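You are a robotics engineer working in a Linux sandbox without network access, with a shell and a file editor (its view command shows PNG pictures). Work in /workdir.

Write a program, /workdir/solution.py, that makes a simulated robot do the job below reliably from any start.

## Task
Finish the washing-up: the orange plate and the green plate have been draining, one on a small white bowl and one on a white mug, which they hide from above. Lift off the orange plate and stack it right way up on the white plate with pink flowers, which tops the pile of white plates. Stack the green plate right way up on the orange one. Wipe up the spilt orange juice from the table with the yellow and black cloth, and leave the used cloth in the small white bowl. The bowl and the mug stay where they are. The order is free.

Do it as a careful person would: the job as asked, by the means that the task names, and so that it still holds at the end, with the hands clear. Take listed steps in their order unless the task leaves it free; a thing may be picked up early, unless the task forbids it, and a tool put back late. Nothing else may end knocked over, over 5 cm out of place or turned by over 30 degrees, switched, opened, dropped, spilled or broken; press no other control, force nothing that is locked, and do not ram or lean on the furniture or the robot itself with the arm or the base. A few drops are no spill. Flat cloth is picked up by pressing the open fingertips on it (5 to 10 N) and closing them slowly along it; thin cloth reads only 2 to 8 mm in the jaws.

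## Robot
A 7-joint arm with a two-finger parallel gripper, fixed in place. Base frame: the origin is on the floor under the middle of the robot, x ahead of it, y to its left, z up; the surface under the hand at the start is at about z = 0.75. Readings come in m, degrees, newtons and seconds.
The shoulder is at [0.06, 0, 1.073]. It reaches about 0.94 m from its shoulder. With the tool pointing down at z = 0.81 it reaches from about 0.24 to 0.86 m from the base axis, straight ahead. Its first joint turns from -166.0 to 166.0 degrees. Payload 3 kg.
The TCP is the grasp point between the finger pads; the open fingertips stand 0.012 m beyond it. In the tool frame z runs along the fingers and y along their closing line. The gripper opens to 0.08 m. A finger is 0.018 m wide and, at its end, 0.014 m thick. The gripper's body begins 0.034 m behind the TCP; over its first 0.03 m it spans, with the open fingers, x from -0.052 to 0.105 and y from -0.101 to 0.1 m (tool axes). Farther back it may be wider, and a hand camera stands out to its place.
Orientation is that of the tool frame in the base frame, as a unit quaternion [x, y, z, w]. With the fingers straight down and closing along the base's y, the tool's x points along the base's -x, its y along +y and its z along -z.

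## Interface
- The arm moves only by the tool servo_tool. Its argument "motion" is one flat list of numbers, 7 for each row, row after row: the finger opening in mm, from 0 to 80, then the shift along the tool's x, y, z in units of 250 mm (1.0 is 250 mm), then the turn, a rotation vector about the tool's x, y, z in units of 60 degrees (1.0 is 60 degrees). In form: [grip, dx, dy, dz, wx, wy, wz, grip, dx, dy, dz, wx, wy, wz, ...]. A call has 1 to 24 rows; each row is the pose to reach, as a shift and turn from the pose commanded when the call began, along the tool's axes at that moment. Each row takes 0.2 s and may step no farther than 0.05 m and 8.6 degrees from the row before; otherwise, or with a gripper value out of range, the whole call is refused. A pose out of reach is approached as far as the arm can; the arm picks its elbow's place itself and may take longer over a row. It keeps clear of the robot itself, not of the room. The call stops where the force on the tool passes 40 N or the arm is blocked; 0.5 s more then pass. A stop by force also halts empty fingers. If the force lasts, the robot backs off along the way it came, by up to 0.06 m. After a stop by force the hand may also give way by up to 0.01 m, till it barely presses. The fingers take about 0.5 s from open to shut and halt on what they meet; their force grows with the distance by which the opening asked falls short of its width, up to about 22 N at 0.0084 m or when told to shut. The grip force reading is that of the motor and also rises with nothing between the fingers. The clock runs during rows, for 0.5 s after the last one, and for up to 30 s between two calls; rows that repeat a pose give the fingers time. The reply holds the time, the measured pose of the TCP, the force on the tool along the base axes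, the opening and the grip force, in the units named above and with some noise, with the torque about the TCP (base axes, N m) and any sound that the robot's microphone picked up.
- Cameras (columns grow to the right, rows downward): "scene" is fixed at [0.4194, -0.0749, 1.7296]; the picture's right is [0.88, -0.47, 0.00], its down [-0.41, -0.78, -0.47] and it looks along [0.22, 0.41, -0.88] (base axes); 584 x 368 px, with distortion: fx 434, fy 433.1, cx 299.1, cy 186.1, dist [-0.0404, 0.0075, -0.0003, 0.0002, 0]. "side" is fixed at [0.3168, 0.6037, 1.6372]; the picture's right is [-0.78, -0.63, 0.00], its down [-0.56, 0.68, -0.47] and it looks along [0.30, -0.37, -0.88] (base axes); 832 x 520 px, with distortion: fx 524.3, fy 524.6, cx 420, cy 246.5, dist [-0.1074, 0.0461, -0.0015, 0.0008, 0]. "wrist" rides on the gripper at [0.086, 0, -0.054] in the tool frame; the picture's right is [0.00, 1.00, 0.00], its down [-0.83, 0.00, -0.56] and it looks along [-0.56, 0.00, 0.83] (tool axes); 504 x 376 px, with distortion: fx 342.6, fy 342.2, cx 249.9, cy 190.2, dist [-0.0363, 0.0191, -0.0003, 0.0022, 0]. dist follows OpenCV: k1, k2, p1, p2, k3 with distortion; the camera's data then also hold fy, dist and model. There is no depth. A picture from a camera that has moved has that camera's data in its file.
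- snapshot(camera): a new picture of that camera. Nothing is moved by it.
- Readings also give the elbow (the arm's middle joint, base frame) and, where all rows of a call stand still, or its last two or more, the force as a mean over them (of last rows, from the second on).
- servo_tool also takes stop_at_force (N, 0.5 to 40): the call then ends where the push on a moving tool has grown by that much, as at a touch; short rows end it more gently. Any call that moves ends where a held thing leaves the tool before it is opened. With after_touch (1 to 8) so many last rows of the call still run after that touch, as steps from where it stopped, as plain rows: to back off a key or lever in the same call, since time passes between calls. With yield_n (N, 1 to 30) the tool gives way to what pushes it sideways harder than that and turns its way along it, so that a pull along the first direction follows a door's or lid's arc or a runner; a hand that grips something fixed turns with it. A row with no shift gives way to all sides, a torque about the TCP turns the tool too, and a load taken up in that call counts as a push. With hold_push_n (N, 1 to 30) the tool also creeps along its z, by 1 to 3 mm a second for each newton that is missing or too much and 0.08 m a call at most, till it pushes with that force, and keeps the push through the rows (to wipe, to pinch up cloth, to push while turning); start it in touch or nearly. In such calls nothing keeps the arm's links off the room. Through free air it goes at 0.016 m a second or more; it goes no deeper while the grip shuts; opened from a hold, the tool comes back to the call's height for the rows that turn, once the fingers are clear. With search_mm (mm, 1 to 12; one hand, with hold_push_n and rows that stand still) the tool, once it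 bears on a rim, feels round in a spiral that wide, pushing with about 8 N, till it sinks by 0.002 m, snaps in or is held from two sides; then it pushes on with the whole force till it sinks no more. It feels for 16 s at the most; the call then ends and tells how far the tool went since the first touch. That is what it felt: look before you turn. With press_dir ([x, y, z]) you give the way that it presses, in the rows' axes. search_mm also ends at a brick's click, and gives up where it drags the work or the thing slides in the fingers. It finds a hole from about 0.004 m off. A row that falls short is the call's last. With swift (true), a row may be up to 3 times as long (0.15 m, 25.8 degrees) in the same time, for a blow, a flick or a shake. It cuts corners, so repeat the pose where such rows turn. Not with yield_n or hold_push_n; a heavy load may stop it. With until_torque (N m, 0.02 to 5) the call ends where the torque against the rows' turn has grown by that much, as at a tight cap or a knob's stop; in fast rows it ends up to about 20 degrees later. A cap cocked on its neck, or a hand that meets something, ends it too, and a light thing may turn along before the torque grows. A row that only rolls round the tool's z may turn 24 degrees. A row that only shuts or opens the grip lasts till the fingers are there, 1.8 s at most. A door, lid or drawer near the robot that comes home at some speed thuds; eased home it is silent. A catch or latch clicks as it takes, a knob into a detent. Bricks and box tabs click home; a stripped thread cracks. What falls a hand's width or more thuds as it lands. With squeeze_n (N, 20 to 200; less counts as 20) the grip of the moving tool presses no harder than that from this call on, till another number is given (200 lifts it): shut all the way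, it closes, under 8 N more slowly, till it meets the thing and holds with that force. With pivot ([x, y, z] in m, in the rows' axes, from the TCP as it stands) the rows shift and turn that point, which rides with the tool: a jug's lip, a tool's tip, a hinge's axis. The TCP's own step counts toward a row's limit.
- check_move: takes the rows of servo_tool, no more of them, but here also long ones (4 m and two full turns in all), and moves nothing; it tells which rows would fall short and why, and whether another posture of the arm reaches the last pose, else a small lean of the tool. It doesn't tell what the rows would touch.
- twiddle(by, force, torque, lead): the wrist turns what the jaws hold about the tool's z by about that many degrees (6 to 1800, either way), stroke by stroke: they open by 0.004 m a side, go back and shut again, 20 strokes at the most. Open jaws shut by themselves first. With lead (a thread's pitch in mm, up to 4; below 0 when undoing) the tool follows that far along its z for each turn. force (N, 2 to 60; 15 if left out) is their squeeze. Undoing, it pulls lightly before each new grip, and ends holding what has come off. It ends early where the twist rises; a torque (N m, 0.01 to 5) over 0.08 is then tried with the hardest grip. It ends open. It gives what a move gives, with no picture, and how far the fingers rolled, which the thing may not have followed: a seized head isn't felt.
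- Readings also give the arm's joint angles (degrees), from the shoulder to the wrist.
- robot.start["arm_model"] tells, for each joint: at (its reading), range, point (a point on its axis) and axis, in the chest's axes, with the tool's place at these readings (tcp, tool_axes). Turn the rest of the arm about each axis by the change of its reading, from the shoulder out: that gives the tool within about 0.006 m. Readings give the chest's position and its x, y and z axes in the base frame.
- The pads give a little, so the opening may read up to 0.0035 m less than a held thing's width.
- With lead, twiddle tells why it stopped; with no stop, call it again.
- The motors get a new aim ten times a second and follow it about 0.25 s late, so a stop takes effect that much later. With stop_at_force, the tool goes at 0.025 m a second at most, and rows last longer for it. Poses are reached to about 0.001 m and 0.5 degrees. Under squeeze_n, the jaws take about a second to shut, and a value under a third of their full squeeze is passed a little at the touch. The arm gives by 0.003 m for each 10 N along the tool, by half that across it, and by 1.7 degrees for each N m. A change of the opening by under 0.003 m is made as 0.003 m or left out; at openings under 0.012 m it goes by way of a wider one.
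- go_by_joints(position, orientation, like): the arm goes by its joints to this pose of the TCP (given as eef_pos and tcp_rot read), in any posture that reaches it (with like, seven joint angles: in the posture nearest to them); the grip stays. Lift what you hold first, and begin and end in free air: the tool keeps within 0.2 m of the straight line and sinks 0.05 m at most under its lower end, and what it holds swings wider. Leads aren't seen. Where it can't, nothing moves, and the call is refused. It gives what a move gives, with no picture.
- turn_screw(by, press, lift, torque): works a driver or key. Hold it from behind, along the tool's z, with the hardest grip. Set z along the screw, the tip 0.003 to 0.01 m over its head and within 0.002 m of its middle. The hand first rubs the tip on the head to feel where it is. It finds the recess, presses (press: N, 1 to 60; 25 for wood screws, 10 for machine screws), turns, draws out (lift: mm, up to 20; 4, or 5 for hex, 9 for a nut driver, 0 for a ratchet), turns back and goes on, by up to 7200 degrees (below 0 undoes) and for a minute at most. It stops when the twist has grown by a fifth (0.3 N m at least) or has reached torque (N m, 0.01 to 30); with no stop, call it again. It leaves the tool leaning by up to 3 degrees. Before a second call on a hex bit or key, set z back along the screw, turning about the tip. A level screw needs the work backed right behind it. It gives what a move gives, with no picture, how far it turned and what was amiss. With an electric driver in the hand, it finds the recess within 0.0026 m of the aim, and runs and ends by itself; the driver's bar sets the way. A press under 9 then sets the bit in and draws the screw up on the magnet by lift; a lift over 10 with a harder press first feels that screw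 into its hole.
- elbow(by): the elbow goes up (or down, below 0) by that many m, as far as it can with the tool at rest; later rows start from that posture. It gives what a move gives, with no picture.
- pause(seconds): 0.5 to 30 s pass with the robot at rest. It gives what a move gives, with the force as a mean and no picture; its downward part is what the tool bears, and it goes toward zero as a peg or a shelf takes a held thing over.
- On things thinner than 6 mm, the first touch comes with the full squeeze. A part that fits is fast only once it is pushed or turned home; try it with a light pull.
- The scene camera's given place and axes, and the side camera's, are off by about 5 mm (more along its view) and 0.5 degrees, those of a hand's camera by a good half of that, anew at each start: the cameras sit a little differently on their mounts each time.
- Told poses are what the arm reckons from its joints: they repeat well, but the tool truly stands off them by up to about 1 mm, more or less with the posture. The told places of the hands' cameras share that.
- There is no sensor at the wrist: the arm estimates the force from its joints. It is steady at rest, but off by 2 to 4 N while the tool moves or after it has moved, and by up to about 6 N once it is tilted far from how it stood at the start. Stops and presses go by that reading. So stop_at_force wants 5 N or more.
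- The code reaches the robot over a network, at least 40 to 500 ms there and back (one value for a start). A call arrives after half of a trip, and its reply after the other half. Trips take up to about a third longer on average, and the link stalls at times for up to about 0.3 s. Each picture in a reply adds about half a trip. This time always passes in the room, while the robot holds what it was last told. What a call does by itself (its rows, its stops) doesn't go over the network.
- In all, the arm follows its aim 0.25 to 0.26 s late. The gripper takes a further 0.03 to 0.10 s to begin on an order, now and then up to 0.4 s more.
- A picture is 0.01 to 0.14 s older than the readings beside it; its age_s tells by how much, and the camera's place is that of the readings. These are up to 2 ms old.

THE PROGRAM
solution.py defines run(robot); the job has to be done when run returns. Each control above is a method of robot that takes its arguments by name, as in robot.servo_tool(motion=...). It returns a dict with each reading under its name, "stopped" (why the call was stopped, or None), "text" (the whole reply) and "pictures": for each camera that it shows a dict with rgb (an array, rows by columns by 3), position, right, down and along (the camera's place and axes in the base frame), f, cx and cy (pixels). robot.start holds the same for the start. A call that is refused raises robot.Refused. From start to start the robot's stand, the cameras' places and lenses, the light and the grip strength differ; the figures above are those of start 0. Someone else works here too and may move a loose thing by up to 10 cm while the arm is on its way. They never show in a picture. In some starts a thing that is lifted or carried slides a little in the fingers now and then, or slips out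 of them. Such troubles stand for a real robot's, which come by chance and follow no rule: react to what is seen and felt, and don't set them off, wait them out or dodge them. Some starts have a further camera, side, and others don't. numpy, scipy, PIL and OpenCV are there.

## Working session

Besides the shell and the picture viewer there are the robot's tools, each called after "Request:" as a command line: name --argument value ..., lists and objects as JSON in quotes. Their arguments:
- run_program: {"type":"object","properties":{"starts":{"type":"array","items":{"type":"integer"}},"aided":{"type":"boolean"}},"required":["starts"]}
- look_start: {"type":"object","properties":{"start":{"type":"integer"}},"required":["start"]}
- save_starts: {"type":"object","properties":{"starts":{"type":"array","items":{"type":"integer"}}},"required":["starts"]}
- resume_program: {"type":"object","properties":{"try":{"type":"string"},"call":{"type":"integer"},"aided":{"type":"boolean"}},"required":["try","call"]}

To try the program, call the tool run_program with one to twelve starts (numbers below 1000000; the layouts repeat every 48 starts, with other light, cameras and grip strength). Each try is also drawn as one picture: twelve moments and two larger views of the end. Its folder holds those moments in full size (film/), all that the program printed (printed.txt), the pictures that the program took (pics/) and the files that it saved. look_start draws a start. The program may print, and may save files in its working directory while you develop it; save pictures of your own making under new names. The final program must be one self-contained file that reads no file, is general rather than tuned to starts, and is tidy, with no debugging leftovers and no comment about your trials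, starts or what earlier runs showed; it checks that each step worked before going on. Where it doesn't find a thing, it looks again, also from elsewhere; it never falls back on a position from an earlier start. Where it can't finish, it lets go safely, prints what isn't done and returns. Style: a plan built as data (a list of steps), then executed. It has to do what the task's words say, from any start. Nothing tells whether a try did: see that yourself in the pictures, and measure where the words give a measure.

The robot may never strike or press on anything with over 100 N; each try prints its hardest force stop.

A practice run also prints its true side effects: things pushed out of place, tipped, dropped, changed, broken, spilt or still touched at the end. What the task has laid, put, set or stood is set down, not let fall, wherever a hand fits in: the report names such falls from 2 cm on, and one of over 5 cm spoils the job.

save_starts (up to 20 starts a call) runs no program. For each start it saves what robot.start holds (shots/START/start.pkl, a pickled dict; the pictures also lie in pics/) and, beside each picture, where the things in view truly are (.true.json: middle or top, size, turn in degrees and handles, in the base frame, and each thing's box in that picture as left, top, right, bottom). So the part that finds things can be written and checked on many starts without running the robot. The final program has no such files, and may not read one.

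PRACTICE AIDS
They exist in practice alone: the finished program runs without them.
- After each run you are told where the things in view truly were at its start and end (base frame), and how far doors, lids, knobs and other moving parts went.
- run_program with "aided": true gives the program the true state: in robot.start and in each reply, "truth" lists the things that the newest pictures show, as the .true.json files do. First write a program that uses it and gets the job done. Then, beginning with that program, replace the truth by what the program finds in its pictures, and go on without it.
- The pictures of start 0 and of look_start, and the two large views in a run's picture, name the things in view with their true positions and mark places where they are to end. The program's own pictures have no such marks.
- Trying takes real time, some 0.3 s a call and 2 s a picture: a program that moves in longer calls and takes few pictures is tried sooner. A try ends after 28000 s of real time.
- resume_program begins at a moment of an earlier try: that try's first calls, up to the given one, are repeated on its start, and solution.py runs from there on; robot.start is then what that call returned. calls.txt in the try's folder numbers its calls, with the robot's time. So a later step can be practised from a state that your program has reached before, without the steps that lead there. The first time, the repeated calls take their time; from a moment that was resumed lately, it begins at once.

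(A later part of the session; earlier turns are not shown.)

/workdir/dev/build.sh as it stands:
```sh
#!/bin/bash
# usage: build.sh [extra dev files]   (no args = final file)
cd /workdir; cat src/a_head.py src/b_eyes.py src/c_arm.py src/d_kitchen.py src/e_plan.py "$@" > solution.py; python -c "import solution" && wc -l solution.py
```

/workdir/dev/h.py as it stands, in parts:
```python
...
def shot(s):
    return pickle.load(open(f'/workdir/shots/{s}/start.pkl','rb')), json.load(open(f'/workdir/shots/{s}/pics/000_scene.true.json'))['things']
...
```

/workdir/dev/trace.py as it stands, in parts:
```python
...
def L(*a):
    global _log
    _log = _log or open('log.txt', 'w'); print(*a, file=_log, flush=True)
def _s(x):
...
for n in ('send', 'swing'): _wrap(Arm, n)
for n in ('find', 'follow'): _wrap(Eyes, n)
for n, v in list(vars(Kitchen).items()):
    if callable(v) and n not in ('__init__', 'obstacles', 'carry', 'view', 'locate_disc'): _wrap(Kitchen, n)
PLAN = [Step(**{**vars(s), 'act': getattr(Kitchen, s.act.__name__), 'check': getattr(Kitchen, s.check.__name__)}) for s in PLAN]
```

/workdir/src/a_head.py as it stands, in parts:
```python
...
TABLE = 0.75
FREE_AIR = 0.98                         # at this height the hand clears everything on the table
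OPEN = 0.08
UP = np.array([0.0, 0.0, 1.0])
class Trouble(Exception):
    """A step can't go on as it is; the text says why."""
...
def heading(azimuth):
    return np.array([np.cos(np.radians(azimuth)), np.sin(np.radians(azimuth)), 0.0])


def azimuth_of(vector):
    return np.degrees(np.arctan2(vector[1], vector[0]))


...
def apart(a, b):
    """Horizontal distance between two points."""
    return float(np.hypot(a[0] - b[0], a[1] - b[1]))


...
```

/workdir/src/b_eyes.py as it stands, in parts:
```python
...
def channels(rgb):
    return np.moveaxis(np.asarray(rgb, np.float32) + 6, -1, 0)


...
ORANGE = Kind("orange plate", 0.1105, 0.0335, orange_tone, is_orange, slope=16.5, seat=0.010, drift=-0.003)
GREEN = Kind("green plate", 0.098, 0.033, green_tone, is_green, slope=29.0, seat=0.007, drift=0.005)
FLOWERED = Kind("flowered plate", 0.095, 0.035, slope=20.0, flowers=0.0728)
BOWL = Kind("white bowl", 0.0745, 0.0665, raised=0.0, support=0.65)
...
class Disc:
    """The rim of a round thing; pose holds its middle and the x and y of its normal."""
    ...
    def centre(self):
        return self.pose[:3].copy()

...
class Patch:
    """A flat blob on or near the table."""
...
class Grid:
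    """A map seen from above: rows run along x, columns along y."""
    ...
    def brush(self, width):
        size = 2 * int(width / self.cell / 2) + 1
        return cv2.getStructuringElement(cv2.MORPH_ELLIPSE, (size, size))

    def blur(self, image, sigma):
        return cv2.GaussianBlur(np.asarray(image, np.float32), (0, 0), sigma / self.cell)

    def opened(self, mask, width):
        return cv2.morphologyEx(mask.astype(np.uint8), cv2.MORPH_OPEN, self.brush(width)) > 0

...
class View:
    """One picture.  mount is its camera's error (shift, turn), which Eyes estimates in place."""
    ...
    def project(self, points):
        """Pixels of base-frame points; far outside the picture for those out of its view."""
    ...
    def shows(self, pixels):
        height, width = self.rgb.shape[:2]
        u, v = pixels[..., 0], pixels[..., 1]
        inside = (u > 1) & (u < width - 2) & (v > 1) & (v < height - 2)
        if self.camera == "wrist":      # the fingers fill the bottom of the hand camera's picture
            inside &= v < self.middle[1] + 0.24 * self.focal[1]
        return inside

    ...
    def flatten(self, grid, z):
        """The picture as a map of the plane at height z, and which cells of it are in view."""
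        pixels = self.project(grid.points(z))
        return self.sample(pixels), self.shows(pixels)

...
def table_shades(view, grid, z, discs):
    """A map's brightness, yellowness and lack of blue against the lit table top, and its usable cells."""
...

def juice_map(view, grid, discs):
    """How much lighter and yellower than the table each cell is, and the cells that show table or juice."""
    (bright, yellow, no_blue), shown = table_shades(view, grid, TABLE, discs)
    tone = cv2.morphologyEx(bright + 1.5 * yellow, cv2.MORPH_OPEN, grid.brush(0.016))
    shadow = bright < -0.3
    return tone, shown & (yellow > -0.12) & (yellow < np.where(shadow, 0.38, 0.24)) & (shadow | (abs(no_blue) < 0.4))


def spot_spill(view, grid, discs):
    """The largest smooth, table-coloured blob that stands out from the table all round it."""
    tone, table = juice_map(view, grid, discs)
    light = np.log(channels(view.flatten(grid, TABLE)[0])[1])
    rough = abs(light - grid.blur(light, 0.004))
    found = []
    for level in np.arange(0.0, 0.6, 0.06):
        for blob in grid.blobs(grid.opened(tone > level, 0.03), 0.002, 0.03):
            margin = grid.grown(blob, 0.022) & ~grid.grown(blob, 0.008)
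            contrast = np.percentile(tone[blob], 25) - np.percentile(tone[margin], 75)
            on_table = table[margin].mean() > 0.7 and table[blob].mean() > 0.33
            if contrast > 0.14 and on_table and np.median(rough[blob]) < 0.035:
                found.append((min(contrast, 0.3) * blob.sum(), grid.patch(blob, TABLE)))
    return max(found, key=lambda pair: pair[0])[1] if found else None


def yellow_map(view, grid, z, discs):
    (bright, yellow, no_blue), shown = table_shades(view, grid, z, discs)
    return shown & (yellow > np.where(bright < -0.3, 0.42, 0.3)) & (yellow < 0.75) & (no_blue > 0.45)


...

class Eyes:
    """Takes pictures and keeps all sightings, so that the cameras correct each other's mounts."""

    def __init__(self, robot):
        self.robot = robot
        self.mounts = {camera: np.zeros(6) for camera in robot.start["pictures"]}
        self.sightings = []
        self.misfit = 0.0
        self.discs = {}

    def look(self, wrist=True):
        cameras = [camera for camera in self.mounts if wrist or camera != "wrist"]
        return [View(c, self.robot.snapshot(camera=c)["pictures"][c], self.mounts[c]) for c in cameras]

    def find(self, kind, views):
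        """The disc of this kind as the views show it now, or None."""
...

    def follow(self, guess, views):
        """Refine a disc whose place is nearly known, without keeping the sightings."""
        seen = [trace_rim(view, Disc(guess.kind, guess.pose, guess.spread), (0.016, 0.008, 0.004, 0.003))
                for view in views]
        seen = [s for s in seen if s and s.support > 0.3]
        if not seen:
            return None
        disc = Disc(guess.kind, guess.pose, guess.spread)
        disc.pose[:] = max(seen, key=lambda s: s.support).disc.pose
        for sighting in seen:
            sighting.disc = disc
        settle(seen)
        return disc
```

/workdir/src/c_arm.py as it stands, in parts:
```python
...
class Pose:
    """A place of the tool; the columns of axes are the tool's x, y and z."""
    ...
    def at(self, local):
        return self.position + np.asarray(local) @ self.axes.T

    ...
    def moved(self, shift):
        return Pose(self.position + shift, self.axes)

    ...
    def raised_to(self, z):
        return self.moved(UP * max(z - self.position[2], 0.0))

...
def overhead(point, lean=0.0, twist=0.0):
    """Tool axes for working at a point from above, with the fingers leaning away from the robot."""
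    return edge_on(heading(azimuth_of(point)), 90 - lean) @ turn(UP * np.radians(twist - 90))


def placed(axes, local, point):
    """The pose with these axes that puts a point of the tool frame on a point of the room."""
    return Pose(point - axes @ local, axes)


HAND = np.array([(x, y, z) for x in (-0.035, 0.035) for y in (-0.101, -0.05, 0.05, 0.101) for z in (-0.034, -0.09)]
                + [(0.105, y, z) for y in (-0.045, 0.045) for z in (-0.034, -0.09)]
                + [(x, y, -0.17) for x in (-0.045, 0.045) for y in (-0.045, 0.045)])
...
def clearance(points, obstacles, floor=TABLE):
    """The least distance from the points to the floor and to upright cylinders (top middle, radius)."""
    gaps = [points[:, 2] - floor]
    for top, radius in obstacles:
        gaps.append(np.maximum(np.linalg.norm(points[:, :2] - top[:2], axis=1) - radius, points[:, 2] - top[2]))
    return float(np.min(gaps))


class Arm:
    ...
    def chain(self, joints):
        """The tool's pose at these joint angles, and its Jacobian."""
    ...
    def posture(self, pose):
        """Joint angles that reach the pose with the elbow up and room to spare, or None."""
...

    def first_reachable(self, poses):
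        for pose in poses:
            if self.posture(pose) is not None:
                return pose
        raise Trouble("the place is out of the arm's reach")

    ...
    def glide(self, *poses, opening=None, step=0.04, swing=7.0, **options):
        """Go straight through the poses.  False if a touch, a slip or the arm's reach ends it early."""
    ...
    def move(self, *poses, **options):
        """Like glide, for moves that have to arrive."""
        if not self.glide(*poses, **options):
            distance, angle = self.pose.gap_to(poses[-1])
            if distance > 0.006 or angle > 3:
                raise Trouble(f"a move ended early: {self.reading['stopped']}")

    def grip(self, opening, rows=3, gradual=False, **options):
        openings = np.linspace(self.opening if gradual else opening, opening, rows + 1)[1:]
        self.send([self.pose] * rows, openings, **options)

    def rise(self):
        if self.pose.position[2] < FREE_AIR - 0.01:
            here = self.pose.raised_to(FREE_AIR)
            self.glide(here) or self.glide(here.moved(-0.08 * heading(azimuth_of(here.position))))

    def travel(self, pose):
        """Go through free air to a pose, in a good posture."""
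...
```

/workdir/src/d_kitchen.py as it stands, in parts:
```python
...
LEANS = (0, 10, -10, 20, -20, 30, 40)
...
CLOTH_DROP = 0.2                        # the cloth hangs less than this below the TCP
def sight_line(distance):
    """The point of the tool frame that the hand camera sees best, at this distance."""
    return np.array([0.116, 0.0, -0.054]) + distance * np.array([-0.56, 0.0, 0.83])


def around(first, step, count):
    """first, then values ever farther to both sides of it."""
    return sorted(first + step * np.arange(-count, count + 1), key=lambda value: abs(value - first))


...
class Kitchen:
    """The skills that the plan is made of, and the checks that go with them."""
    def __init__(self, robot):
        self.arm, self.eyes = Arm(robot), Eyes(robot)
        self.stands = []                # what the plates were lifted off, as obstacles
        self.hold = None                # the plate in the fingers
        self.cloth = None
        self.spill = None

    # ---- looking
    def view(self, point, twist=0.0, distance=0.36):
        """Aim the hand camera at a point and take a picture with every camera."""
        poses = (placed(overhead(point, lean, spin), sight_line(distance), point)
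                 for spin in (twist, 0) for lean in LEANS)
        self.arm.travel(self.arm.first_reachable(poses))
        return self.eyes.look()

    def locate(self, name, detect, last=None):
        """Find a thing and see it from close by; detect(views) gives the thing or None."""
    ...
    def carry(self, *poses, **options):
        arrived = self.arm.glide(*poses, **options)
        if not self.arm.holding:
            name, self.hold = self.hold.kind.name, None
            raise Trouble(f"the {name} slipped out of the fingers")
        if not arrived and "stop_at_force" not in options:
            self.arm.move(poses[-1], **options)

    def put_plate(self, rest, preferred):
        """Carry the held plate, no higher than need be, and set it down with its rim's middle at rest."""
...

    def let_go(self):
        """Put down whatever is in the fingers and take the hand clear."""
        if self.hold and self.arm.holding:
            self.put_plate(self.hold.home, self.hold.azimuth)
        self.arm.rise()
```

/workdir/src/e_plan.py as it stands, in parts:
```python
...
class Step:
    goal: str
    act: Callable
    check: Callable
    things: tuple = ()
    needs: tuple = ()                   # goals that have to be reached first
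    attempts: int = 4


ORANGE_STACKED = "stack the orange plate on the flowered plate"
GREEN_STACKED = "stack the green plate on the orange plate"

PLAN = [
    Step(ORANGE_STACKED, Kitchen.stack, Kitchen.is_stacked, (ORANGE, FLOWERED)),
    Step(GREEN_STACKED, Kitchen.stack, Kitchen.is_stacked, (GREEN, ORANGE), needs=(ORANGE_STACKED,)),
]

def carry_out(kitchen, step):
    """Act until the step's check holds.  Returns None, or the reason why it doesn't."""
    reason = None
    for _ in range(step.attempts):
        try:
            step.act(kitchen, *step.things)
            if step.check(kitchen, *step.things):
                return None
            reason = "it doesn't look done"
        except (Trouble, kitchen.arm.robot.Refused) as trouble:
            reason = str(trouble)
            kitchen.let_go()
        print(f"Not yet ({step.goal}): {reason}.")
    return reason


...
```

Request:
run_program --starts '[19,22,21,24,4,10,14,0]'

```text
start 19: the program ran to its end; ended at 115 s after 79 calls; force stops 0; side effects: none; picture: runs/010_start19/film.png
truly, at the start (base frame, m): plastic plate middle [0.58, 0.16, 0.819], turned -90.0 degrees; flowered plate middle [0.886, 0.212, 0.802], turned -90.0 degrees; ribbed plate middle [0.39, 0.3, 0.847], turned -90.0 degrees; microfibre cloth middle [0.715, 0.464, 0.768], its own corners [[0.606, 0.496, 0.755], [0.715, 0.46, 0.753], [0.763, 0.423, 0.753], [0.717, 0.46, 0.791]], 31% lying open; enamel mug middle [0.39, 0.285, 0.79], turned -90.0 degrees
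truly, at the end (base frame, m): plastic plate middle [0.885, 0.215, 0.814], turned -45.0 degrees; ribbed plate middle [0.888, 0.218, 0.82], turned -67.0 degrees; microfibre cloth middle [0.715, 0.464, 0.768], its own corners [[0.606, 0.496, 0.755], [0.715, 0.46, 0.753], [0.763, 0.423, 0.753], [0.717, 0.46, 0.791]], 31% lying open; cereal bowl middle [0.58, 0.16, 0.784], turned -90.0 degrees; lettered plate middle [0.886, 0.212, 0.794], turned -90.0 degrees; large soup plate middle [0.881, 0.221, 0.787], turned -90.0 degrees; large soup plate middle [0.884, 0.224, 0.777], turned 40.0 degrees; large soup plate middle [0.884, 0.223, 0.769], turned -80.0 degrees; hanging loop middle [0.754, 0.396, 0.753]; tumbler middle [0.61, -0.075, 0.796], turned -90.0 degrees
truly, parts that move: room door turns from 0 (shut) to 85 (open) degrees: 0 at the start, 0 to 0 on the way, 0 at the end
The washing-up is finished.

start 22: the program ran to its end; ended at 108 s after 94 calls; force stops 0; side effects: none; picture: runs/010_start22/film.png
truly, at the start (base frame, m): plastic plate middle [0.58, 0.16, 0.819], turned -90.0 degrees; flowered plate middle [0.886, 0.212, 0.802], turned -90.0 degrees; ribbed plate middle [0.39, 0.3, 0.847], turned -90.0 degrees; microfibre cloth middle [0.715, 0.464, 0.768], its own corners [[0.606, 0.496, 0.755], [0.715, 0.46, 0.753], [0.763, 0.423, 0.753], [0.717, 0.46, 0.791]], 31% lying open; enamel mug middle [0.39, 0.285, 0.79], turned -90.0 degrees; tumbler middle [0.61, -0.075, 0.796], turned -90.0 degrees; tumbler middle [0.622, -0.168, 0.796], turned -90.0 degrees
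truly, at the end (base frame, m): plastic plate middle [0.887, 0.213, 0.814], turned -48.0 degrees; ribbed plate middle [0.887, 0.214, 0.82], turned -67.0 degrees; microfibre cloth middle [0.715, 0.464, 0.768], its own corners [[0.606, 0.496, 0.755], [0.715, 0.46, 0.753], [0.763, 0.423, 0.753], [0.717, 0.46, 0.791]], 31% lying open; cereal bowl middle [0.58, 0.16, 0.784], turned -90.0 degrees; lettered plate middle [0.886, 0.212, 0.794], turned -90.0 degrees; large soup plate middle [0.881, 0.221, 0.787], turned -90.0 degrees; large soup plate middle [0.884, 0.224, 0.777], turned 40.0 degrees; large soup plate middle [0.884, 0.223, 0.769], turned -80.0 degrees; hanging loop middle [0.754, 0.396, 0.753]; tumbler middle [0.61, -0.075, 0.796], turned -90.0 degrees
truly, parts that move: room door turns from 0 (shut) to 85 (open) degrees: 0 at the start, 0 to 0 on the way, 0 at the end
Not yet (stack the orange plate on the flowered plate): it doesn't look done.
The washing-up is finished.

start 21: the program ran to its end; ended at 87 s after 79 calls; force stops 0; side effects: none; picture: runs/010_start21/film.png
truly, at the start (base frame, m): plastic plate middle [0.58, 0.16, 0.819], turned -90.0 degrees; flowered plate middle [0.886, 0.212, 0.802], turned -90.0 degrees; ribbed plate middle [0.39, 0.3, 0.847], turned -90.0 degrees; microfibre cloth middle [0.715, 0.464, 0.768], its own corners [[0.606, 0.496, 0.755], [0.715, 0.46, 0.753], [0.763, 0.423, 0.753], [0.717, 0.46, 0.791]], 31% lying open; cereal bowl middle [0.58, 0.16, 0.784], turned -90.0 degrees; enamel mug middle [0.39, 0.285, 0.79], turned -90.0 degrees
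truly, at the end (base frame, m): plastic plate middle [0.885, 0.215, 0.814], turned -44.0 degrees; ribbed plate middle [0.887, 0.217, 0.82], turned -67.0 degrees; microfibre cloth middle [0.715, 0.464, 0.768], its own corners [[0.606, 0.496, 0.755], [0.715, 0.46, 0.753], [0.763, 0.423, 0.753], [0.717, 0.46, 0.791]], 31% lying open; cereal bowl middle [0.58, 0.16, 0.784], turned -90.0 degrees; lettered plate middle [0.886, 0.212, 0.794], turned -90.0 degrees; large soup plate middle [0.881, 0.221, 0.787], turned -90.0 degrees; large soup plate middle [0.884, 0.224, 0.777], turned 40.0 degrees; large soup plate middle [0.884, 0.223, 0.769], turned -80.0 degrees; hanging loop middle [0.754, 0.396, 0.753]; tumbler middle [0.61, -0.075, 0.796], turned -90.0 degrees
truly, parts that move: room door turns from 0 (shut) to 85 (open) degrees: 0 at the start, 0 to 0 on the way, 0 at the end
The washing-up is finished.

start 24: the program ran to its end; ended at 131 s after 79 calls; force stops 0; side effects: none; picture: runs/010_start24/film.png
truly, at the start (base frame, m): plastic plate middle [0.58, 0.16, 0.819], turned -90.0 degrees; flowered plate middle [0.886, 0.212, 0.802], turned -90.0 degrees; ribbed plate middle [0.39, 0.3, 0.847], turned -90.0 degrees; microfibre cloth middle [0.715, 0.464, 0.768], its own corners [[0.606, 0.496, 0.755], [0.715, 0.46, 0.753], [0.763, 0.423, 0.753], [0.717, 0.46, 0.791]], 31% lying open; cereal bowl middle [0.58, 0.16, 0.784], turned -90.0 degrees; enamel mug middle [0.39, 0.285, 0.79], turned -90.0 degrees; tumbler middle [0.61, -0.075, 0.796], turned -90.0 degrees
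truly, at the end (base frame, m): plastic plate middle [0.885, 0.215, 0.814], turned -44.0 degrees; flowered plate middle [0.885, 0.213, 0.802], turned -89.0 degrees; ribbed plate middle [0.887, 0.216, 0.82], turned -66.0 degrees; microfibre cloth middle [0.715, 0.464, 0.768], its own corners [[0.606, 0.496, 0.755], [0.715, 0.46, 0.753], [0.763, 0.423, 0.753], [0.717, 0.46, 0.791]], 31% lying open; cereal bowl middle [0.58, 0.16, 0.784], turned -90.0 degrees; lettered plate middle [0.885, 0.212, 0.794], turned -90.0 degrees; large soup plate middle [0.881, 0.221, 0.787], turned -90.0 degrees; large soup plate middle [0.884, 0.224, 0.777], turned 40.0 degrees; large soup plate middle [0.884, 0.223, 0.769], turned -80.0 degrees; hanging loop middle [0.754, 0.396, 0.753]; tumbler middle [0.61, -0.075, 0.796], turned -90.0 degrees
truly, parts that move: room door turns from 0 (shut) to 85 (open) degrees: 0 at the start, 0 to 0 on the way, 0 at the end
The washing-up is finished.

start 4: the program ran to its end; ended at 112 s after 79 calls; force stops 0; side effects: none; picture: runs/010_start4/film.png
truly, at the start (base frame, m): plastic plate middle [0.58, 0.21, 0.819], turned -90.0 degrees; flowered plate middle [0.886, 0.261, 0.802], turned -90.0 degrees; ribbed plate middle [0.39, 0.35, 0.847], turned -90.0 degrees; microfibre cloth middle [0.715, 0.513, 0.768], its own corners [[0.607, 0.546, 0.755], [0.715, 0.51, 0.753], [0.763, 0.473, 0.753], [0.717, 0.51, 0.791]], 31% lying open; cereal bowl middle [0.58, 0.21, 0.784], turned -90.0 degrees; enamel mug middle [0.39, 0.335, 0.79], turned -90.0 degrees; tumbler middle [0.61, -0.025, 0.796], turned -90.0 degrees
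truly, at the end (base frame, m): plastic plate middle [0.884, 0.265, 0.814], turned -46.0 degrees; flowered plate middle [0.885, 0.263, 0.802], turned -90.0 degrees; ribbed plate middle [0.887, 0.265, 0.82], turned -65.0 degrees; microfibre cloth middle [0.715, 0.513, 0.768], its own corners [[0.607, 0.546, 0.755], [0.715, 0.51, 0.753], [0.763, 0.473, 0.753], [0.717, 0.51, 0.791]], 31% lying open; cereal bowl middle [0.58, 0.21, 0.784], turned -90.0 degrees; lettered plate middle [0.886, 0.262, 0.794], turned -90.0 degrees; large soup plate middle [0.881, 0.271, 0.787], turned -90.0 degrees; large soup plate middle [0.884, 0.274, 0.777], turned 40.0 degrees; large soup plate middle [0.884, 0.273, 0.769], turned -80.0 degrees; hanging loop middle [0.754, 0.445, 0.753]; tumbler middle [0.61, -0.025, 0.796], turned -90.0 degrees
The washing-up is finished.

start 10: the program ran to its end; ended at 105 s after 79 calls; force stops 0; side effects: none; picture: runs/010_start10/film.png
truly, at the start (base frame, m): plastic plate middle [0.58, 0.16, 0.819], turned -90.0 degrees; flowered plate middle [0.886, 0.211, 0.802], turned -90.0 degrees; ribbed plate middle [0.39, 0.3, 0.847], turned -90.0 degrees; microfibre cloth middle [0.715, 0.463, 0.768], its own corners [[0.607, 0.496, 0.755], [0.715, 0.46, 0.753], [0.763, 0.423, 0.753], [0.717, 0.46, 0.791]], 31% lying open; cereal bowl middle [0.58, 0.16, 0.784], turned -90.0 degrees; enamel mug middle [0.39, 0.285, 0.79], turned -90.0 degrees
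truly, at the end (base frame, m): plastic plate middle [0.885, 0.216, 0.814], turned -44.0 degrees; ribbed plate middle [0.886, 0.217, 0.82], turned -66.0 degrees; microfibre cloth middle [0.715, 0.463, 0.768], its own corners [[0.607, 0.496, 0.755], [0.715, 0.46, 0.753], [0.763, 0.423, 0.753], [0.717, 0.46, 0.791]], 31% lying open; cereal bowl middle [0.58, 0.16, 0.784], turned -90.0 degrees; lettered plate middle [0.886, 0.213, 0.794], turned -90.0 degrees; large soup plate middle [0.881, 0.221, 0.787], turned -90.0 degrees; large soup plate middle [0.884, 0.224, 0.777], turned 40.0 degrees; large soup plate middle [0.884, 0.223, 0.769], turned -80.0 degrees; hanging loop middle [0.754, 0.395, 0.753]; tumbler middle [0.61, -0.075, 0.796], turned -90.0 degrees
truly, parts that move: room door turns from 0 (shut) to 85 (open) degrees: 0 at the start, 0 to 0 on the way, 0 at the end
The washing-up is finished.

start 14: the program ran to its end; ended at 110 s after 79 calls; force stops 0; side effects: none; picture: runs/010_start14/film.png
truly, at the start (base frame, m): plastic plate middle [0.58, 0.16, 0.819], turned -90.0 degrees; flowered plate middle [0.886, 0.212, 0.802], turned -90.0 degrees; ribbed plate middle [0.39, 0.3, 0.847], turned -90.0 degrees; microfibre cloth middle [0.715, 0.464, 0.768], its own corners [[0.606, 0.496, 0.755], [0.715, 0.46, 0.753], [0.763, 0.423, 0.753], [0.717, 0.46, 0.791]], 31% lying open; cereal bowl middle [0.58, 0.16, 0.784], turned -90.0 degrees; tumbler middle [0.61, -0.075, 0.796], turned -90.0 degrees; tumbler middle [0.622, -0.168, 0.796], turned -90.0 degrees; spoon middle [0.548, -0.39, 0.759], turned 93.0 degrees; spoon middle [0.592, -0.39, 0.759], turned 88.0 degrees; enamel mug middle [0.39, 0.285, 0.79],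 turned -90.0 degrees
truly, at the end (base frame, m): plastic plate middle [0.885, 0.216, 0.814], turned -43.0 degrees; flowered plate middle [0.885, 0.213, 0.802], turned -89.0 degrees; ribbed plate middle [0.888, 0.217, 0.82], turned -67.0 degrees; microfibre cloth middle [0.715, 0.464, 0.768], its own corners [[0.606, 0.496, 0.755], [0.715, 0.46, 0.753], [0.763, 0.423, 0.753], [0.717, 0.46, 0.791]], 31% lying open; cereal bowl middle [0.58, 0.16, 0.784], turned -90.0 degrees; lettered plate middle [0.886, 0.212, 0.794], turned -90.0 degrees; large soup plate middle [0.881, 0.221, 0.787], turned -90.0 degrees; large soup plate middle [0.884, 0.224, 0.777], turned 40.0 degrees; large soup plate middle [0.884, 0.223, 0.769], turned -80.0 degrees; hanging loop middle [0.754, 0.396, 0.753]; tumbler middle [0.61, -0.075, 0.796], turned -90.0 degrees
truly, parts that move: room door turns from 0 (shut) to 85 (open) degrees: 0 at the start, 0 to 0 on the way, 0 at the end
The washing-up is finished.

start 0: the program ran to its end; ended at 88 s after 79 calls; force stops 0; side effects: none; picture: runs/010_start0/film.png
truly, at the start (base frame, m): plastic plate middle [0.58, 0.21, 0.819], turned -90.0 degrees; flowered plate middle [0.886, 0.261, 0.802], turned -90.0 degrees; ribbed plate middle [0.39, 0.35, 0.847], turned -90.0 degrees; microfibre cloth middle [0.715, 0.513, 0.768], its own corners [[0.607, 0.546, 0.755], [0.715, 0.51, 0.753], [0.763, 0.473, 0.753], [0.717, 0.51, 0.791]], 31% lying open; cereal bowl middle [0.58, 0.21, 0.784], turned -90.0 degrees; tumbler middle [0.622, -0.118, 0.796], turned -90.0 degrees; tumbler middle [0.61, -0.025, 0.796], turned -90.0 degrees; spoon middle [0.548, -0.34, 0.759], turned 93.0 degrees; spoon middle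 [0.592, -0.34, 0.759], turned 88.0 degrees; fork middle [0.636, -0.34, 0.761], turned 92.0 degrees
truly, at the end (base frame, m): plastic plate middle [0.884, 0.266, 0.814], turned -47.0 degrees; ribbed plate middle [0.884, 0.267, 0.82], turned -66.0 degrees; microfibre cloth middle [0.715, 0.513, 0.768], its own corners [[0.607, 0.546, 0.755], [0.715, 0.51, 0.753], [0.763, 0.473, 0.753], [0.717, 0.51, 0.791]], 31% lying open; cereal bowl middle [0.58, 0.21, 0.784], turned -90.0 degrees; lettered plate middle [0.885, 0.263, 0.794], turned -90.0 degrees; large soup plate middle [0.881, 0.271, 0.787], turned -90.0 degrees; large soup plate middle [0.884, 0.274, 0.777], turned 40.0 degrees; large soup plate middle [0.884, 0.273, 0.769], turned -80.0 degrees; hanging loop middle [0.754, 0.445, 0.753]; tumbler middle [0.61, -0.025, 0.796], turned -90.0 degrees
truly, parts that move: room door turns from 0 (shut) to 85 (open) degrees: 0 at the start, 0 to 0 on the way, 0 at the end
The washing-up is finished.
```

```bash
cd /workdir; python - <<'E'
s=open('src/b_eyes.py').read()
a=s.index("def juice_map"); b=s.index("def spot_spill")
s=s[:a]+'''def juice_map(view, grid, discs):
    """How much lighter and yellower than the table each cell is, and which show table or juice."""
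    (bright, yellow, no_blue), shown = table_shades(view, grid, TABLE, discs)
    tone = cv2.morphologyEx(bright + 1.5 * yellow, cv2.MORPH_OPEN, grid.brush(0.016))
    shadow = bright < -0.3
    table = (yellow > -0.12) & (yellow < np.where(shadow, 0.38, 0.24)) & (shadow | (abs(no_blue) < 0.4))
    return tone, yellow, table & shown


'''+s[b:]
s=s.replace("tone, table = juice_map(view, grid, discs)\n    light","tone, _, table = juice_map(view, grid, discs)\n    light")
s=s.replace('''def yellow_map(''','''def spot_remains(view, grid, discs, spill):
    """The share of a spill's place that the view shows, and the patch of juice that is left there."""
    tone, yellow, table = juice_map(view, grid, discs)
    place = grid.distance(spill.centre) < spill.radius + 0.01
    wet = grid.opened(place & table & (tone > 0.18) & (yellow > 0.05), 0.009)
    return table[place].mean(), grid.patch(wet, TABLE) if wet.any() else None


def yellow_map(''')
s=s.replace('''class Eyes:
''','''def spot_overhang(view, bowl):
    """The areas of yellow cloth within a bowl's rim and of any cloth round it."""
    grid, z = Grid.around(bowl.centre, 0.3, 0.003), bowl.centre[2] - 0.01
    rgb, shown = view.flatten(grid, z)
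    r, g, b = channels(grid.blur(rgb, 0.002))
    yellow = yellow_map(view, grid, z, ())
    black = shown & (r < 1.15 * b) & (g < 1.2 * b) & (b < 0.5 * np.percentile(b, 99))
    distance = grid.distance(bowl.centre) - bowl.kind.radius
    outside = grid.opened((yellow | black) & (distance > 0.005) & (distance < 0.07), 0.012)
    return (yellow & (distance < 0)).sum() * grid.cell ** 2, outside.sum() * grid.cell ** 2


class Eyes:
''')
s=s.replace('''    def follow(self, guess, views):''','''    def patch(self, spot, views):
        """The largest patch that spot finds, unless one fixed camera alone sees it against the hand's."""
        found = [(spot(view, Grid(), self.discs.values()), view) for view in views]
        wrist = next(view for view in views if view.camera == "wrist")
        for patch in sorted((patch for patch, _ in found if patch), key=lambda patch: -patch.area):
            same = [(p, view) for p, view in found if p and apart(p.centre, patch.centre) < 0.04]
            if len(same) > 1 or same[0][1] is wrist or not wrist.shows(wrist.project(patch.centre)):
                whole = [p for p, _ in same if p.area > 0.75 * patch.area]
                return Patch(np.mean([p.centre for p in whole], axis=0), patch.radius, patch.area)
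        return None

    def follow(self, guess, views):''')
s=s.replace('''    def look(self, wrist=True):
        cameras = [camera for camera in self.mounts if wrist or camera != "wrist"]
        return [View(c, self.robot.snapshot(camera=c)["pictures"][c], self.mounts[c]) for c in cameras]
''','''    def look(self):
        return [View(camera, self.robot.snapshot(camera=camera)["pictures"][camera], mount)
                for camera, mount in self.mounts.items()]
''')
open('src/b_eyes.py','w').write(s)

s=open('src/d_kitchen.py').read()
a=s.index("    def let_go(self):")
s=s[:a]+'''    # ---- cloth

    def find_spill(self):
        self.spill = self.wet = self.locate("spilt juice", lambda views: self.eyes.patch(spot_spill, views))

    def working_pose(self, point, sweep=0.0):
        """A pose with the fingers down on a point, clear of the known things within sweep of it."""
        obstacles = [(top, radius + sweep) for top, radius in self.obstacles()]
        poses = [Pose(point, overhead(point, lean, twist)) for lean in LEANS for twist in around(0, 30, 6)]
        poses.sort(key=lambda pose: -min(round(clearance(pose.at(HAND), obstacles, floor=0.0), 2), 0.0))
        return self.arm.first_reachable(poses, lift=CLOTH_DROP)

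    def take_cloth(self):
        arm = self.arm
        cloth = self.locate("cloth", lambda views: self.eyes.patch(spot_cloth, views))
        point = np.array([*cloth.centre[:2], TABLE + 0.012])
        bowl = self.eyes.discs.get(BOWL)
        if bowl and apart(point, bowl.centre) < BOWL.radius + 0.04:
            point[2] = bowl.centre[2] - 0.026
        press = self.working_pose(point)
        arm.travel(press.raised_to(FREE_AIR))
        arm.move(press.moved(0.17 * UP), opening=OPEN)
        seen = self.eyes.patch(spot_cloth, self.eyes.look())
        if not seen or apart(seen.centre, cloth.centre) > 0.035:
            raise Trouble("the cloth has moved")
        arm.move(press.moved(0.05 * UP))
        arm.glide(press, step=0.005, stop_at_force=7)
        arm.grip(0, rows=10, gradual=True)
        arm.grip(0, rows=2)
        self.carry(press.moved(0.05 * UP), press.moved(CLOTH_DROP * UP), step=0.025)

    def wipe(self):
        arm = self.arm
        if not arm.holding:
            self.take_cloth()
        reach = float(np.clip(self.wet.radius - 0.01, 0.02, 0.06))
        press = self.working_pose(self.wet.centre + 0.014 * UP, reach)
        self.turn_over_to(press.moved(CLOTH_DROP * UP))
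        self.carry(press.moved(0.05 * UP), step=0.025)
        self.carry(press, step=0.005, stop_at_force=7)
        for radius in (0.55 * reach, reach):
            middle = press.raised_to(arm.pose.position[2])
            self.carry(*(middle.moved(radius * heading(angle)) for angle in range(0, 401, 20)), middle,
                       step=0.048, hold_push_n=7)
        self.carry(press.moved(CLOTH_DROP * UP), step=0.03)

    def turn_over_to(self, pose):
        """Carry the cloth to a pose, turning the wrist the way that its range allows."""
        here = self.arm.pose
        ends = [self.arm.reading["joint angles"], self.arm.posture(pose)]
        halfway = self.arm.chain(np.mean(ends, axis=0))[0].axes if ends[1] is not None else pose.axes
        self.carry(Pose((here.position + pose.position) / 2, halfway), pose, swing=8)

    def is_dry(self):
        """Step aside, so that the cloth hides nothing, and look for juice that is left."""
        axes, spill = self.arm.pose.axes, self.spill
        for side in (0.18, -0.18, 0.26, -0.26):
            pose = placed(axes, sight_line(0.4) + [0, side, 0], spill.centre)
            if self.arm.posture(pose) is None:
                continue
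            self.carry(pose)
            looks = [spot_remains(view, Grid(), self.eyes.discs.values(), spill) for view in self.eyes.look()]
            left = [patch for shown, patch in looks if shown > 0.7 and patch and patch.area > 0.06 * spill.area]
            if left:
                self.wet = max(left, key=lambda patch: patch.area)
                return False
            if any(shown > 0.9 for shown, _ in looks):
                return True
        return False

    def stow_cloth(self):
        arm = self.arm
        if not arm.holding:
            self.take_cloth()
        bowl = self.eyes.find(BOWL, self.eyes.look()) or self.eyes.discs[BOWL]
        low = Pose(bowl.centre - 0.02 * UP, arm.pose.axes)
        if any(arm.posture(low.moved(lift * UP)) is None for lift in (0, CLOTH_DROP + 0.02)):
            low = self.working_pose(low.position)
        self.carry(arm.pose.raised_to(low.position[2] + CLOTH_DROP + 0.02))
        self.turn_over_to(low.moved((CLOTH_DROP + 0.02) * UP))
        shares = np.linspace(0, 1, 22)
        self.carry(*(low.moved((0.15 - 0.11 * share) * UP + 0.03 * np.sin(np.pi * share) ** 0.5 * heading(540 * share))
                     for share in shares))
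        self.carry(low, step=0.005, stop_at_force=6)
        arm.grip(0.05, rows=4, gradual=True)
        arm.move(arm.pose.moved(0.06 * UP), step=0.012)

    def is_stowed(self):
        bowl = self.eyes.discs[BOWL]
        views = self.view(bowl.centre)
        bowl = self.eyes.find(BOWL, views) or bowl
        inside, outside = spot_overhang(next(view for view in views if view.camera == "wrist"), bowl)
        return inside > 0.0005 and outside < 0.002

    # ---- after trouble

    def recover(self):
        """Put a held plate back where it came from and take the hand up."""
        if self.hold and self.arm.holding:
            self.put_plate(self.hold.home, self.hold.azimuth)
        self.arm.rise()

    def let_go(self):
        """Lay down whatever is still in the fingers and take the hand clear."""
        self.recover()
        if self.arm.holding:
            pose = self.arm.pose
            self.arm.glide(pose.moved((TABLE + 0.04 - pose.position[2]) * UP), stop_at_force=6)
            self.arm.grip(OPEN)
            self.arm.rise()

'''
s=s.replace('''        self.cloth = None
        self.spill = None
''','''        self.spill = None               # the juice as it was found
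        self.wet = None                 # what is left of it
''')
s=s.replace('''        if not self.arm.holding:
            name, self.hold = self.hold.kind.name, None
            raise Trouble(f"the {name} slipped out of the fingers")
        if not arrived and "stop_at_force" not in options:''','''        if not self.arm.holding:
            name, self.hold = self.hold.kind.name if self.hold else "cloth", None
            raise Trouble(f"the {name} isn't in the fingers")
        if not arrived and not {"stop_at_force", "hold_push_n"} & set(options):''')
open('src/d_kitchen.py','w').write(s)

s=open('src/c_arm.py').read()
s=s.replace('''    def first_reachable(self, poses):
        for pose in poses:
            if self.posture(pose) is not None:
''','''    def first_reachable(self, poses, lift=0.0):
        for pose in poses:
            if all(self.posture(pose.moved(height * UP)) is not None for height in {0.0, lift}):
''')
open('src/c_arm.py','w').write(s)

s=open('src/e_plan.py').read()
s=s.replace('''    check: Callable
''','''    check: Callable = None              # a step without one raises Trouble where it fails
''').replace('''GREEN_STACKED = "stack the green plate on the orange plate"
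''','''BOWL_FOUND = "find the white bowl"
SPILL_FOUND = "find the spilt juice"
''').replace('''    Step(GREEN_STACKED, Kitchen.stack, Kitchen.is_stacked, (GREEN, ORANGE), needs=(ORANGE_STACKED,)),
''','''    Step("stack the green plate on the orange plate", Kitchen.stack, Kitchen.is_stacked, (GREEN, ORANGE),
         needs=(ORANGE_STACKED,)),
    Step(BOWL_FOUND, Kitchen.locate_disc, things=(BOWL,), attempts=2),
    Step(SPILL_FOUND, Kitchen.find_spill, attempts=2),
    Step("wipe up the juice with the cloth", Kitchen.wipe, Kitchen.is_dry, needs=(SPILL_FOUND,), attempts=5),
    Step("leave the cloth in the white bowl", Kitchen.stow_cloth, Kitchen.is_stowed,
         needs=(BOWL_FOUND, SPILL_FOUND)),
''').replace("if step.check(kitchen, *step.things):","if not step.check or step.check(kitchen, *step.things):").replace("            kitchen.let_go()\n        print","            kitchen.recover()\n        print")
open('src/e_plan.py','w').write(s)
s=open('dev/trace.py').read()
s=s.replace("getattr(Kitchen, s.check.__name__)","s.check and getattr(Kitchen, s.check.__name__)").replace("('find', 'follow')","('find', 'follow', 'patch')")
s+='''
def _fn(name):
    f = globals()[name]
    def g(view, *a):
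        r = f(view, *a); L('   ', name, view.camera, [_s(x * 1e4 if name == 'spot_overhang' else x) for x in r] if isinstance(r, tuple) else _s(r)); return r
    globals()[name] = g
for n in ('spot_spill', 'spot_cloth', 'spot_remains', 'spot_overhang'): _fn(n)
'''
open('dev/trace.py','w').write(s)
E
dev/build.sh dev/trace.py
cat > dev/t6.py <<'E'
exec(open('dev/h.py').read()); exec(open('src/c_arm.py').read()); exec(open('src/d_kitchen.py').read())
class F: start=shot(0)[0]
for y0 in (.11,.21):
    k=Kitchen(F); k.stands=[(np.array([.58,y0,.817]),.0745),(np.array([.39,y0+.14,.845]),.0745)]
    k.eyes.discs={GREEN:Disc(GREEN,[.886,y0+.05,.835,0,0]),FLOWERED:Disc(FLOWERED,[.886,y0+.05,.82,0,0])}
    for p,sw in (([.7,y0+.29,.762],0),([.77,y0+.36,.762],0),([.545,y0+.298,.764],.047),([.58,y0,.797],0),([.58,y0,.79],0)):
        t=time.time(); w=k.working_pose(np.array(p),sw); print(p,'lean',np.degrees(np.arccos(-w.axes[2,2])).round(),k.arm.posture(w).round(),time.time()-t)
E
python dev/t6.py
```

```text
1160 solution.py
[0.7, 0.39999999999999997, 0.762] lean 0.0 [32. 62.  0. 67. -0. 51.  2.] 0.062250614166259766
[0.77, 0.47, 0.762] lean 20.0 [34. 79. -0. 42. -1. 39.  3.] 0.6819944381713867
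[0.545, 0.408, 0.764] lean 0.0 [ 40.  42.   0. 106.  -0.  32. -57.] 0.05356240272521973
[0.58, 0.11, 0.797] lean 0.0 [ 12.  26.   0. 130.  -0.  24.   1.] 0.05499005317687988
[0.58, 0.11, 0.79] lean 0.0 [ 12.  27.   0. 130.  -0.  23.   1.] 0.053803443908691406
[0.7, 0.5, 0.762] lean 10.0 [38. 71. -0. 53. -1. 46.  3.] 0.25034499168395996Traceback (most recent call last):
  File "/workdir/dev/t6.py", line 7, in <module>
    t=time.time(); w=k.working_pose(np.array(p),sw); print(p,'lean',np.degrees(np.arccos(-w.axes[2,2])).round(),k.arm.posture(w).round(),time.time()-t)
                     ~~~~~~~~~~~~~~^^^^^^^^^^^^^^^^
  File "<string>", line 244, in working_pose
  File "<string>", line 117, in first_reachable
Trouble: the place is out of the arm's reach
```

```bash
cd /workdir; python - <<'E'
s=open('src/d_kitchen.py').read()
s=s.replace('''    def working_pose(self, point, sweep=0.0):
        """A pose with the fingers down on a point, clear of the known things within sweep of it."""
        obstacles = [(top, radius + sweep) for top, radius in self.obstacles()]
        poses = [Pose(point, overhead(point, lean, twist)) for lean in LEANS for twist in around(0, 30, 6)]
''','''    def working_pose(self, point, sweep=0.0):
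        """Fingers down on a point, or a little short of one out of reach, with room to sweep round it."""
        obstacles = [(top, radius + sweep) for top, radius in self.obstacles()]
        poses = [Pose(point - short * heading(azimuth_of(point)), overhead(point, lean, twist))
                 for short in (0, 0.03, 0.06) for lean in (0, 10, 20, -10) for twist in around(0, 30, 6)]
''')
open('src/d_kitchen.py','w').write(s)
E
dev/build.sh dev/trace.py; python dev/t6.py | tail -5
```

```text
1161 solution.py
[0.7, 0.5, 0.762] lean 10.0 [38. 71. -0. 53. -1. 46.  3.] 0.23236608505249023
[0.77, 0.57, 0.762] lean 20.0 [39. 79. -0. 43. -1. 39.  3.] 2.0234217643737793
[0.545, 0.508, 0.764] lean 0.0 [46. 52.  0. 87. -0. 41.  3.] 0.06372761726379395
[0.58, 0.21, 0.797] lean 0.0 [ 22.  29.   0. 124.  -0.  27.   2.] 0.06495547294616699
[0.58, 0.21, 0.79] lean 0.0 [ 22.  30.   0. 124.  -0.  26.   2.] 0.06567835807800293
```

Request:
run_program --starts '[1,4]'

```text
start 1: the program ran to its end; ended at 160 s after 134 calls; force stops 0; side effects: none; picture: runs/011_start1/film.png
truly, at the start (base frame, m): plastic plate middle [0.58, 0.11, 0.819], turned -90.0 degrees; flowered plate middle [0.886, 0.161, 0.802], turned -90.0 degrees; ribbed plate middle [0.39, 0.25, 0.847], turned -90.0 degrees; microfibre cloth middle [0.715, 0.413, 0.768], its own corners [[0.606, 0.446, 0.755], [0.715, 0.41, 0.753], [0.763, 0.373, 0.753], [0.717, 0.41, 0.791]], 31% lying open; enamel mug middle [0.39, 0.235, 0.79], turned -90.0 degrees; tumbler middle [0.61, -0.125, 0.796], turned -90.0 degrees
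truly, at the end (base frame, m): plastic plate middle [0.885, 0.164, 0.814], turned -42.0 degrees; flowered plate middle [0.886, 0.162, 0.802], turned -90.0 degrees; ribbed plate middle [0.89, 0.163, 0.821], turned -63.0 degrees; microfibre cloth middle [0.576, 0.11, 0.792], its own corners [[0.558, 0.081, 0.766], [0.575, 0.122, 0.798], [0.622, 0.065, 0.816], [0.584, 0.103, 0.76]], 16% lying open; cereal bowl middle [0.58, 0.11, 0.784], turned -90.0 degrees; hanging loop middle [0.613, 0.065, 0.829]; enamel mug middle [0.39, 0.235, 0.79], turned -90.0 degrees; tumbler middle [0.61, -0.125, 0.796], turned -90.0 degrees; tumbler middle [0.622, -0.218, 0.796], turned -90.0 degrees
truly, parts that move: room door turns from 0 (shut) to 85 (open) degrees: 0 at the start, 0 to 0 on the way, 0 at the end
The washing-up is finished.

start 4: the program ran to its end; ended at 196 s after 134 calls; force stops 0; side effects: none; picture: runs/011_start4/film.png
truly, at the start (base frame, m): plastic plate middle [0.58, 0.21, 0.819], turned -90.0 degrees; flowered plate middle [0.886, 0.261, 0.802], turned -90.0 degrees; ribbed plate middle [0.39, 0.35, 0.847], turned -90.0 degrees; microfibre cloth middle [0.715, 0.513, 0.768], its own corners [[0.607, 0.546, 0.755], [0.715, 0.51, 0.753], [0.763, 0.473, 0.753], [0.717, 0.51, 0.791]], 31% lying open; cereal bowl middle [0.58, 0.21, 0.784], turned -90.0 degrees; enamel mug middle [0.39, 0.335, 0.79], turned -90.0 degrees; tumbler middle [0.61, -0.025, 0.796], turned -90.0 degrees
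truly, at the end (base frame, m): plastic plate middle [0.885, 0.265, 0.814], turned -46.0 degrees; flowered plate middle [0.885, 0.263, 0.802], turned -90.0 degrees; ribbed plate middle [0.887, 0.265, 0.82], turned -66.0 degrees; microfibre cloth middle [0.581, 0.212, 0.79], its own corners [[0.543, 0.179, 0.775], [0.597, 0.215, 0.796], [0.61, 0.132, 0.824], [0.618, 0.21, 0.767]], 18% lying open; cereal bowl middle [0.58, 0.21, 0.784], turned -90.0 degrees; hanging loop middle [0.624, 0.129, 0.808]; enamel mug middle [0.39, 0.335, 0.79], turned -90.0 degrees; tumbler middle [0.61, -0.025, 0.796], turned -90.0 degrees; tumbler middle [0.622, -0.118, 0.796], turned -90.0 degrees
truly, parts that move: room door turns from 0 (shut) to 85 (open) degrees: 0 at the start, 0 to 0 on the way, 0 at the end
The washing-up is finished.
```

```bash
cd /workdir; cp solution.py dev/sol_v1_traced.py; sed -n '/Eyes find white bowl/,$p' runs/011_start4/log.txt | cut -c1-190 | sed -E 's/q\[.*\] //; s/: the force on the tool changed.*//'; ls runs/011_start4/pics/*.png | tail -16 | xargs -n1 basename | tr '\n' ' '
```

```text
Eyes find white bowl [3] -> white bowl[0.576 0.214 0.821] t1.1 misfit 93 1.1s
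  swing True t119.4 p[0.4955, 0.1838, 1.0662] F[0.3, -0.6, 0.7] gap0.0395  
Eyes find white bowl [3] -> white bowl[0.578 0.21  0.818] t0.6 misfit 117 2.5s
Kitchen locate white bowl  None -> white bowl[0.578 0.21  0.818] t0.6  3.8s
    spot_spill scene P[0.546 0.514] r0.061 a87
    spot_spill wrist None
    spot_spill side P[0.543 0.515] r0.062 a86
Eyes patch  [3] -> P[0.544 0.515] r0.061 a87 misfit 117 0.5s
  swing True t127.0 p[0.4815, 0.4565, 0.9937] F[-0.1, 0.0, 1.6] gap0.0395  
    spot_spill scene P[0.54  0.507] r0.058 a79
    spot_spill wrist P[0.54  0.508] r0.057 a77
    spot_spill side P[0.539 0.508] r0.057 a79
Eyes patch  [3] -> P[0.54  0.507] r0.058 a79 misfit 117 0.4s
Kitchen locate spilt juice  -> P[0.54  0.507] r0.058 a79  1.0s
Kitchen find_spill -> None  1.0s
    spot_cloth scene P[0.689 0.502] r0.083 a103
    spot_cloth wrist P[0.68 0.5 ] r0.087 a103
    spot_cloth side P[0.69  0.503] r0.095 a100
Eyes patch  [3] -> P[0.687 0.502] r0.087 a103 misfit 117 0.2s
  swing True t132.4 p[0.6177, 0.4511, 1.0197] F[0.2, 0.1, -0.3] gap0.0395  
    spot_cloth scene P[0.711 0.498] r0.074 a65
    spot_cloth wrist P[0.696 0.503] r0.094 a123
    spot_cloth side P[0.689 0.503] r0.093 a96
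Eyes patch  [3] -> P[0.693 0.503] r0.094 a123 misfit 117 0.2s
Kitchen locate cloth  -> P[0.693 0.503] r0.094 a123  0.6s
Kitchen working_pose [0.693 0.503 0.762] -> [0.693 0.503 0.762]  0.3s
  swing True t135.9 p[0.6927, 0.5029, 0.9801] F[-0.9, 0.1, 1.2] gap0.0395  
  send True t137.1 p[0.6931, 0.5038, 0.9332] F[-0.6, -0.7, 0.7] gap0.0798  
    spot_cloth scene None
    spot_cloth wrist P[0.7   0.502] r0.092 a109
    spot_cloth side P[0.688 0.503] r0.090 a96
Eyes patch  [3] -> P[0.694 0.503] r0.092 a109 misfit 117 0.2s
  send True t140.4 p[0.6926, 0.5034, 0.811] F[-0.6, 0.4, 0.4] gap0.0798  
  send False t143.3 p[0.6935, 0.5042, 0.7725] F[-0.1, -0.5, 3.1] gap0.0798 {'stop_at_force': 7} stopped in row 10
  send True t147.2 p[0.6929, 0.5036, 0.7733] F[0.8, 0.7, 4.4] gap0.0143  
  send True t148.4 p[0.6929, 0.5035, 0.7732] F[0.7, 1.1, 4.3] gap0.0143  
  send True t150.8 p[0.692, 0.503, 0.9593] F[-0.6, -0.2, -0.8] gap0.0143  
Kitchen take_cloth -> None  1.1s
Kitchen working_pose [0.54  0.507 0.764] 0.048 -> [0.54  0.507 0.764]  0.1s
  send True t152.5 p[0.5396, 0.5066, 0.9635] F[0.2, -0.3, 0.4] gap0.0143  
Kitchen turn_over_to [0.54  0.507 0.964] -> None  0.0s
  send True t154.5 p[0.5394, 0.5082, 0.8145] F[0.3, 0.3, 0.1] gap0.0143  
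  send False t157.2 p[0.5398, 0.5087, 0.7822] F[-0.1, -0.2, 3.2] gap0.0143 {'stop_at_force': 7} stopped in row 10
  send True t162.5 p[0.5408, 0.5079, 0.7763] F[1.4, 3.2, 5.4] gap0.0143 {'hold_push_n': 7} 
  send True t167.7 p[0.5398, 0.5077, 0.7762] F[2.6, 2.0, 5.0] gap0.0143 {'hold_push_n': 7} 
  send True t169.9 p[0.5384, 0.5065, 0.9589] F[0.0, 0.2, -0.3] gap0.0143  
Kitchen wipe -> None  1.3s
  send True t172.0 p[0.5857, 0.3036, 1.0297] F[-0.7, 1.0, -0.1] gap0.0143  
    spot_remains scene ['1.000', 'None']
    spot_remains wrist ['0.801', 'None']
    spot_remains side ['1.000', 'None']
Kitchen is_dry -> True  0.2s
Eyes find white bowl [3] -> white bowl[0.578 0.21  0.818] t0.4 misfit 123 2.3s
  send True t178.3 p[0.5859, 0.3039, 1.0298] F[-0.6, 0.8, -0.2] gap0.0143  
  send True t179.9 p[0.5778, 0.2095, 1.0177] F[-0.8, 1.6, 0.3] gap0.0143  
Kitchen turn_over_to [0.578 0.21  1.018] -> None  0.0s
  send True t185.3 p[0.5773, 0.2099, 0.8384] F[-2.0, 0.9, 0.6] gap0.0143  
  send True t187.9 p[0.5785, 0.2102, 0.7986] F[-0.3, 0.4, 4.9] gap0.0143 {'stop_at_force': 6} 
  send True t189.7 p[0.578, 0.2096, 0.7978] F[0.4, 0.2, 2.0] gap0.0504  
  send True t191.7 p[0.5785, 0.2103, 0.8574] F[-0.4, 0.8, -1.6] gap0.0493  
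Kitchen stow_cloth -> None  2.5s
  send True t193.3 p[0.5781, 0.2113, 0.9804] F[0.1, 0.1, -0.4] gap0.0493  
  swing True t194.9 p[0.497, 0.1805, 1.0629] F[0.3, 0.4, 0.5] gap0.0493  
Eyes find white bowl [3] -> white bowl[0.578 0.21  0.818] t0.5 misfit 159 2.0s
    spot_overhang wrist ['66.780', '0.000']
Kitchen is_stowed -> True  2.1s
Kitchen recover -> None  0.0s
Kitchen let_go -> None  0.0s
109_side.png 111_scene.png 112_wrist.png 113_side.png 116_scene.png 117_wrist.png 118_side.png 134_scene.png 135_wrist.png 136_side.png 137_scene.png 138_wrist.png 139_side.png 149_scene.png 150_wrist.png 151_side.png 
```

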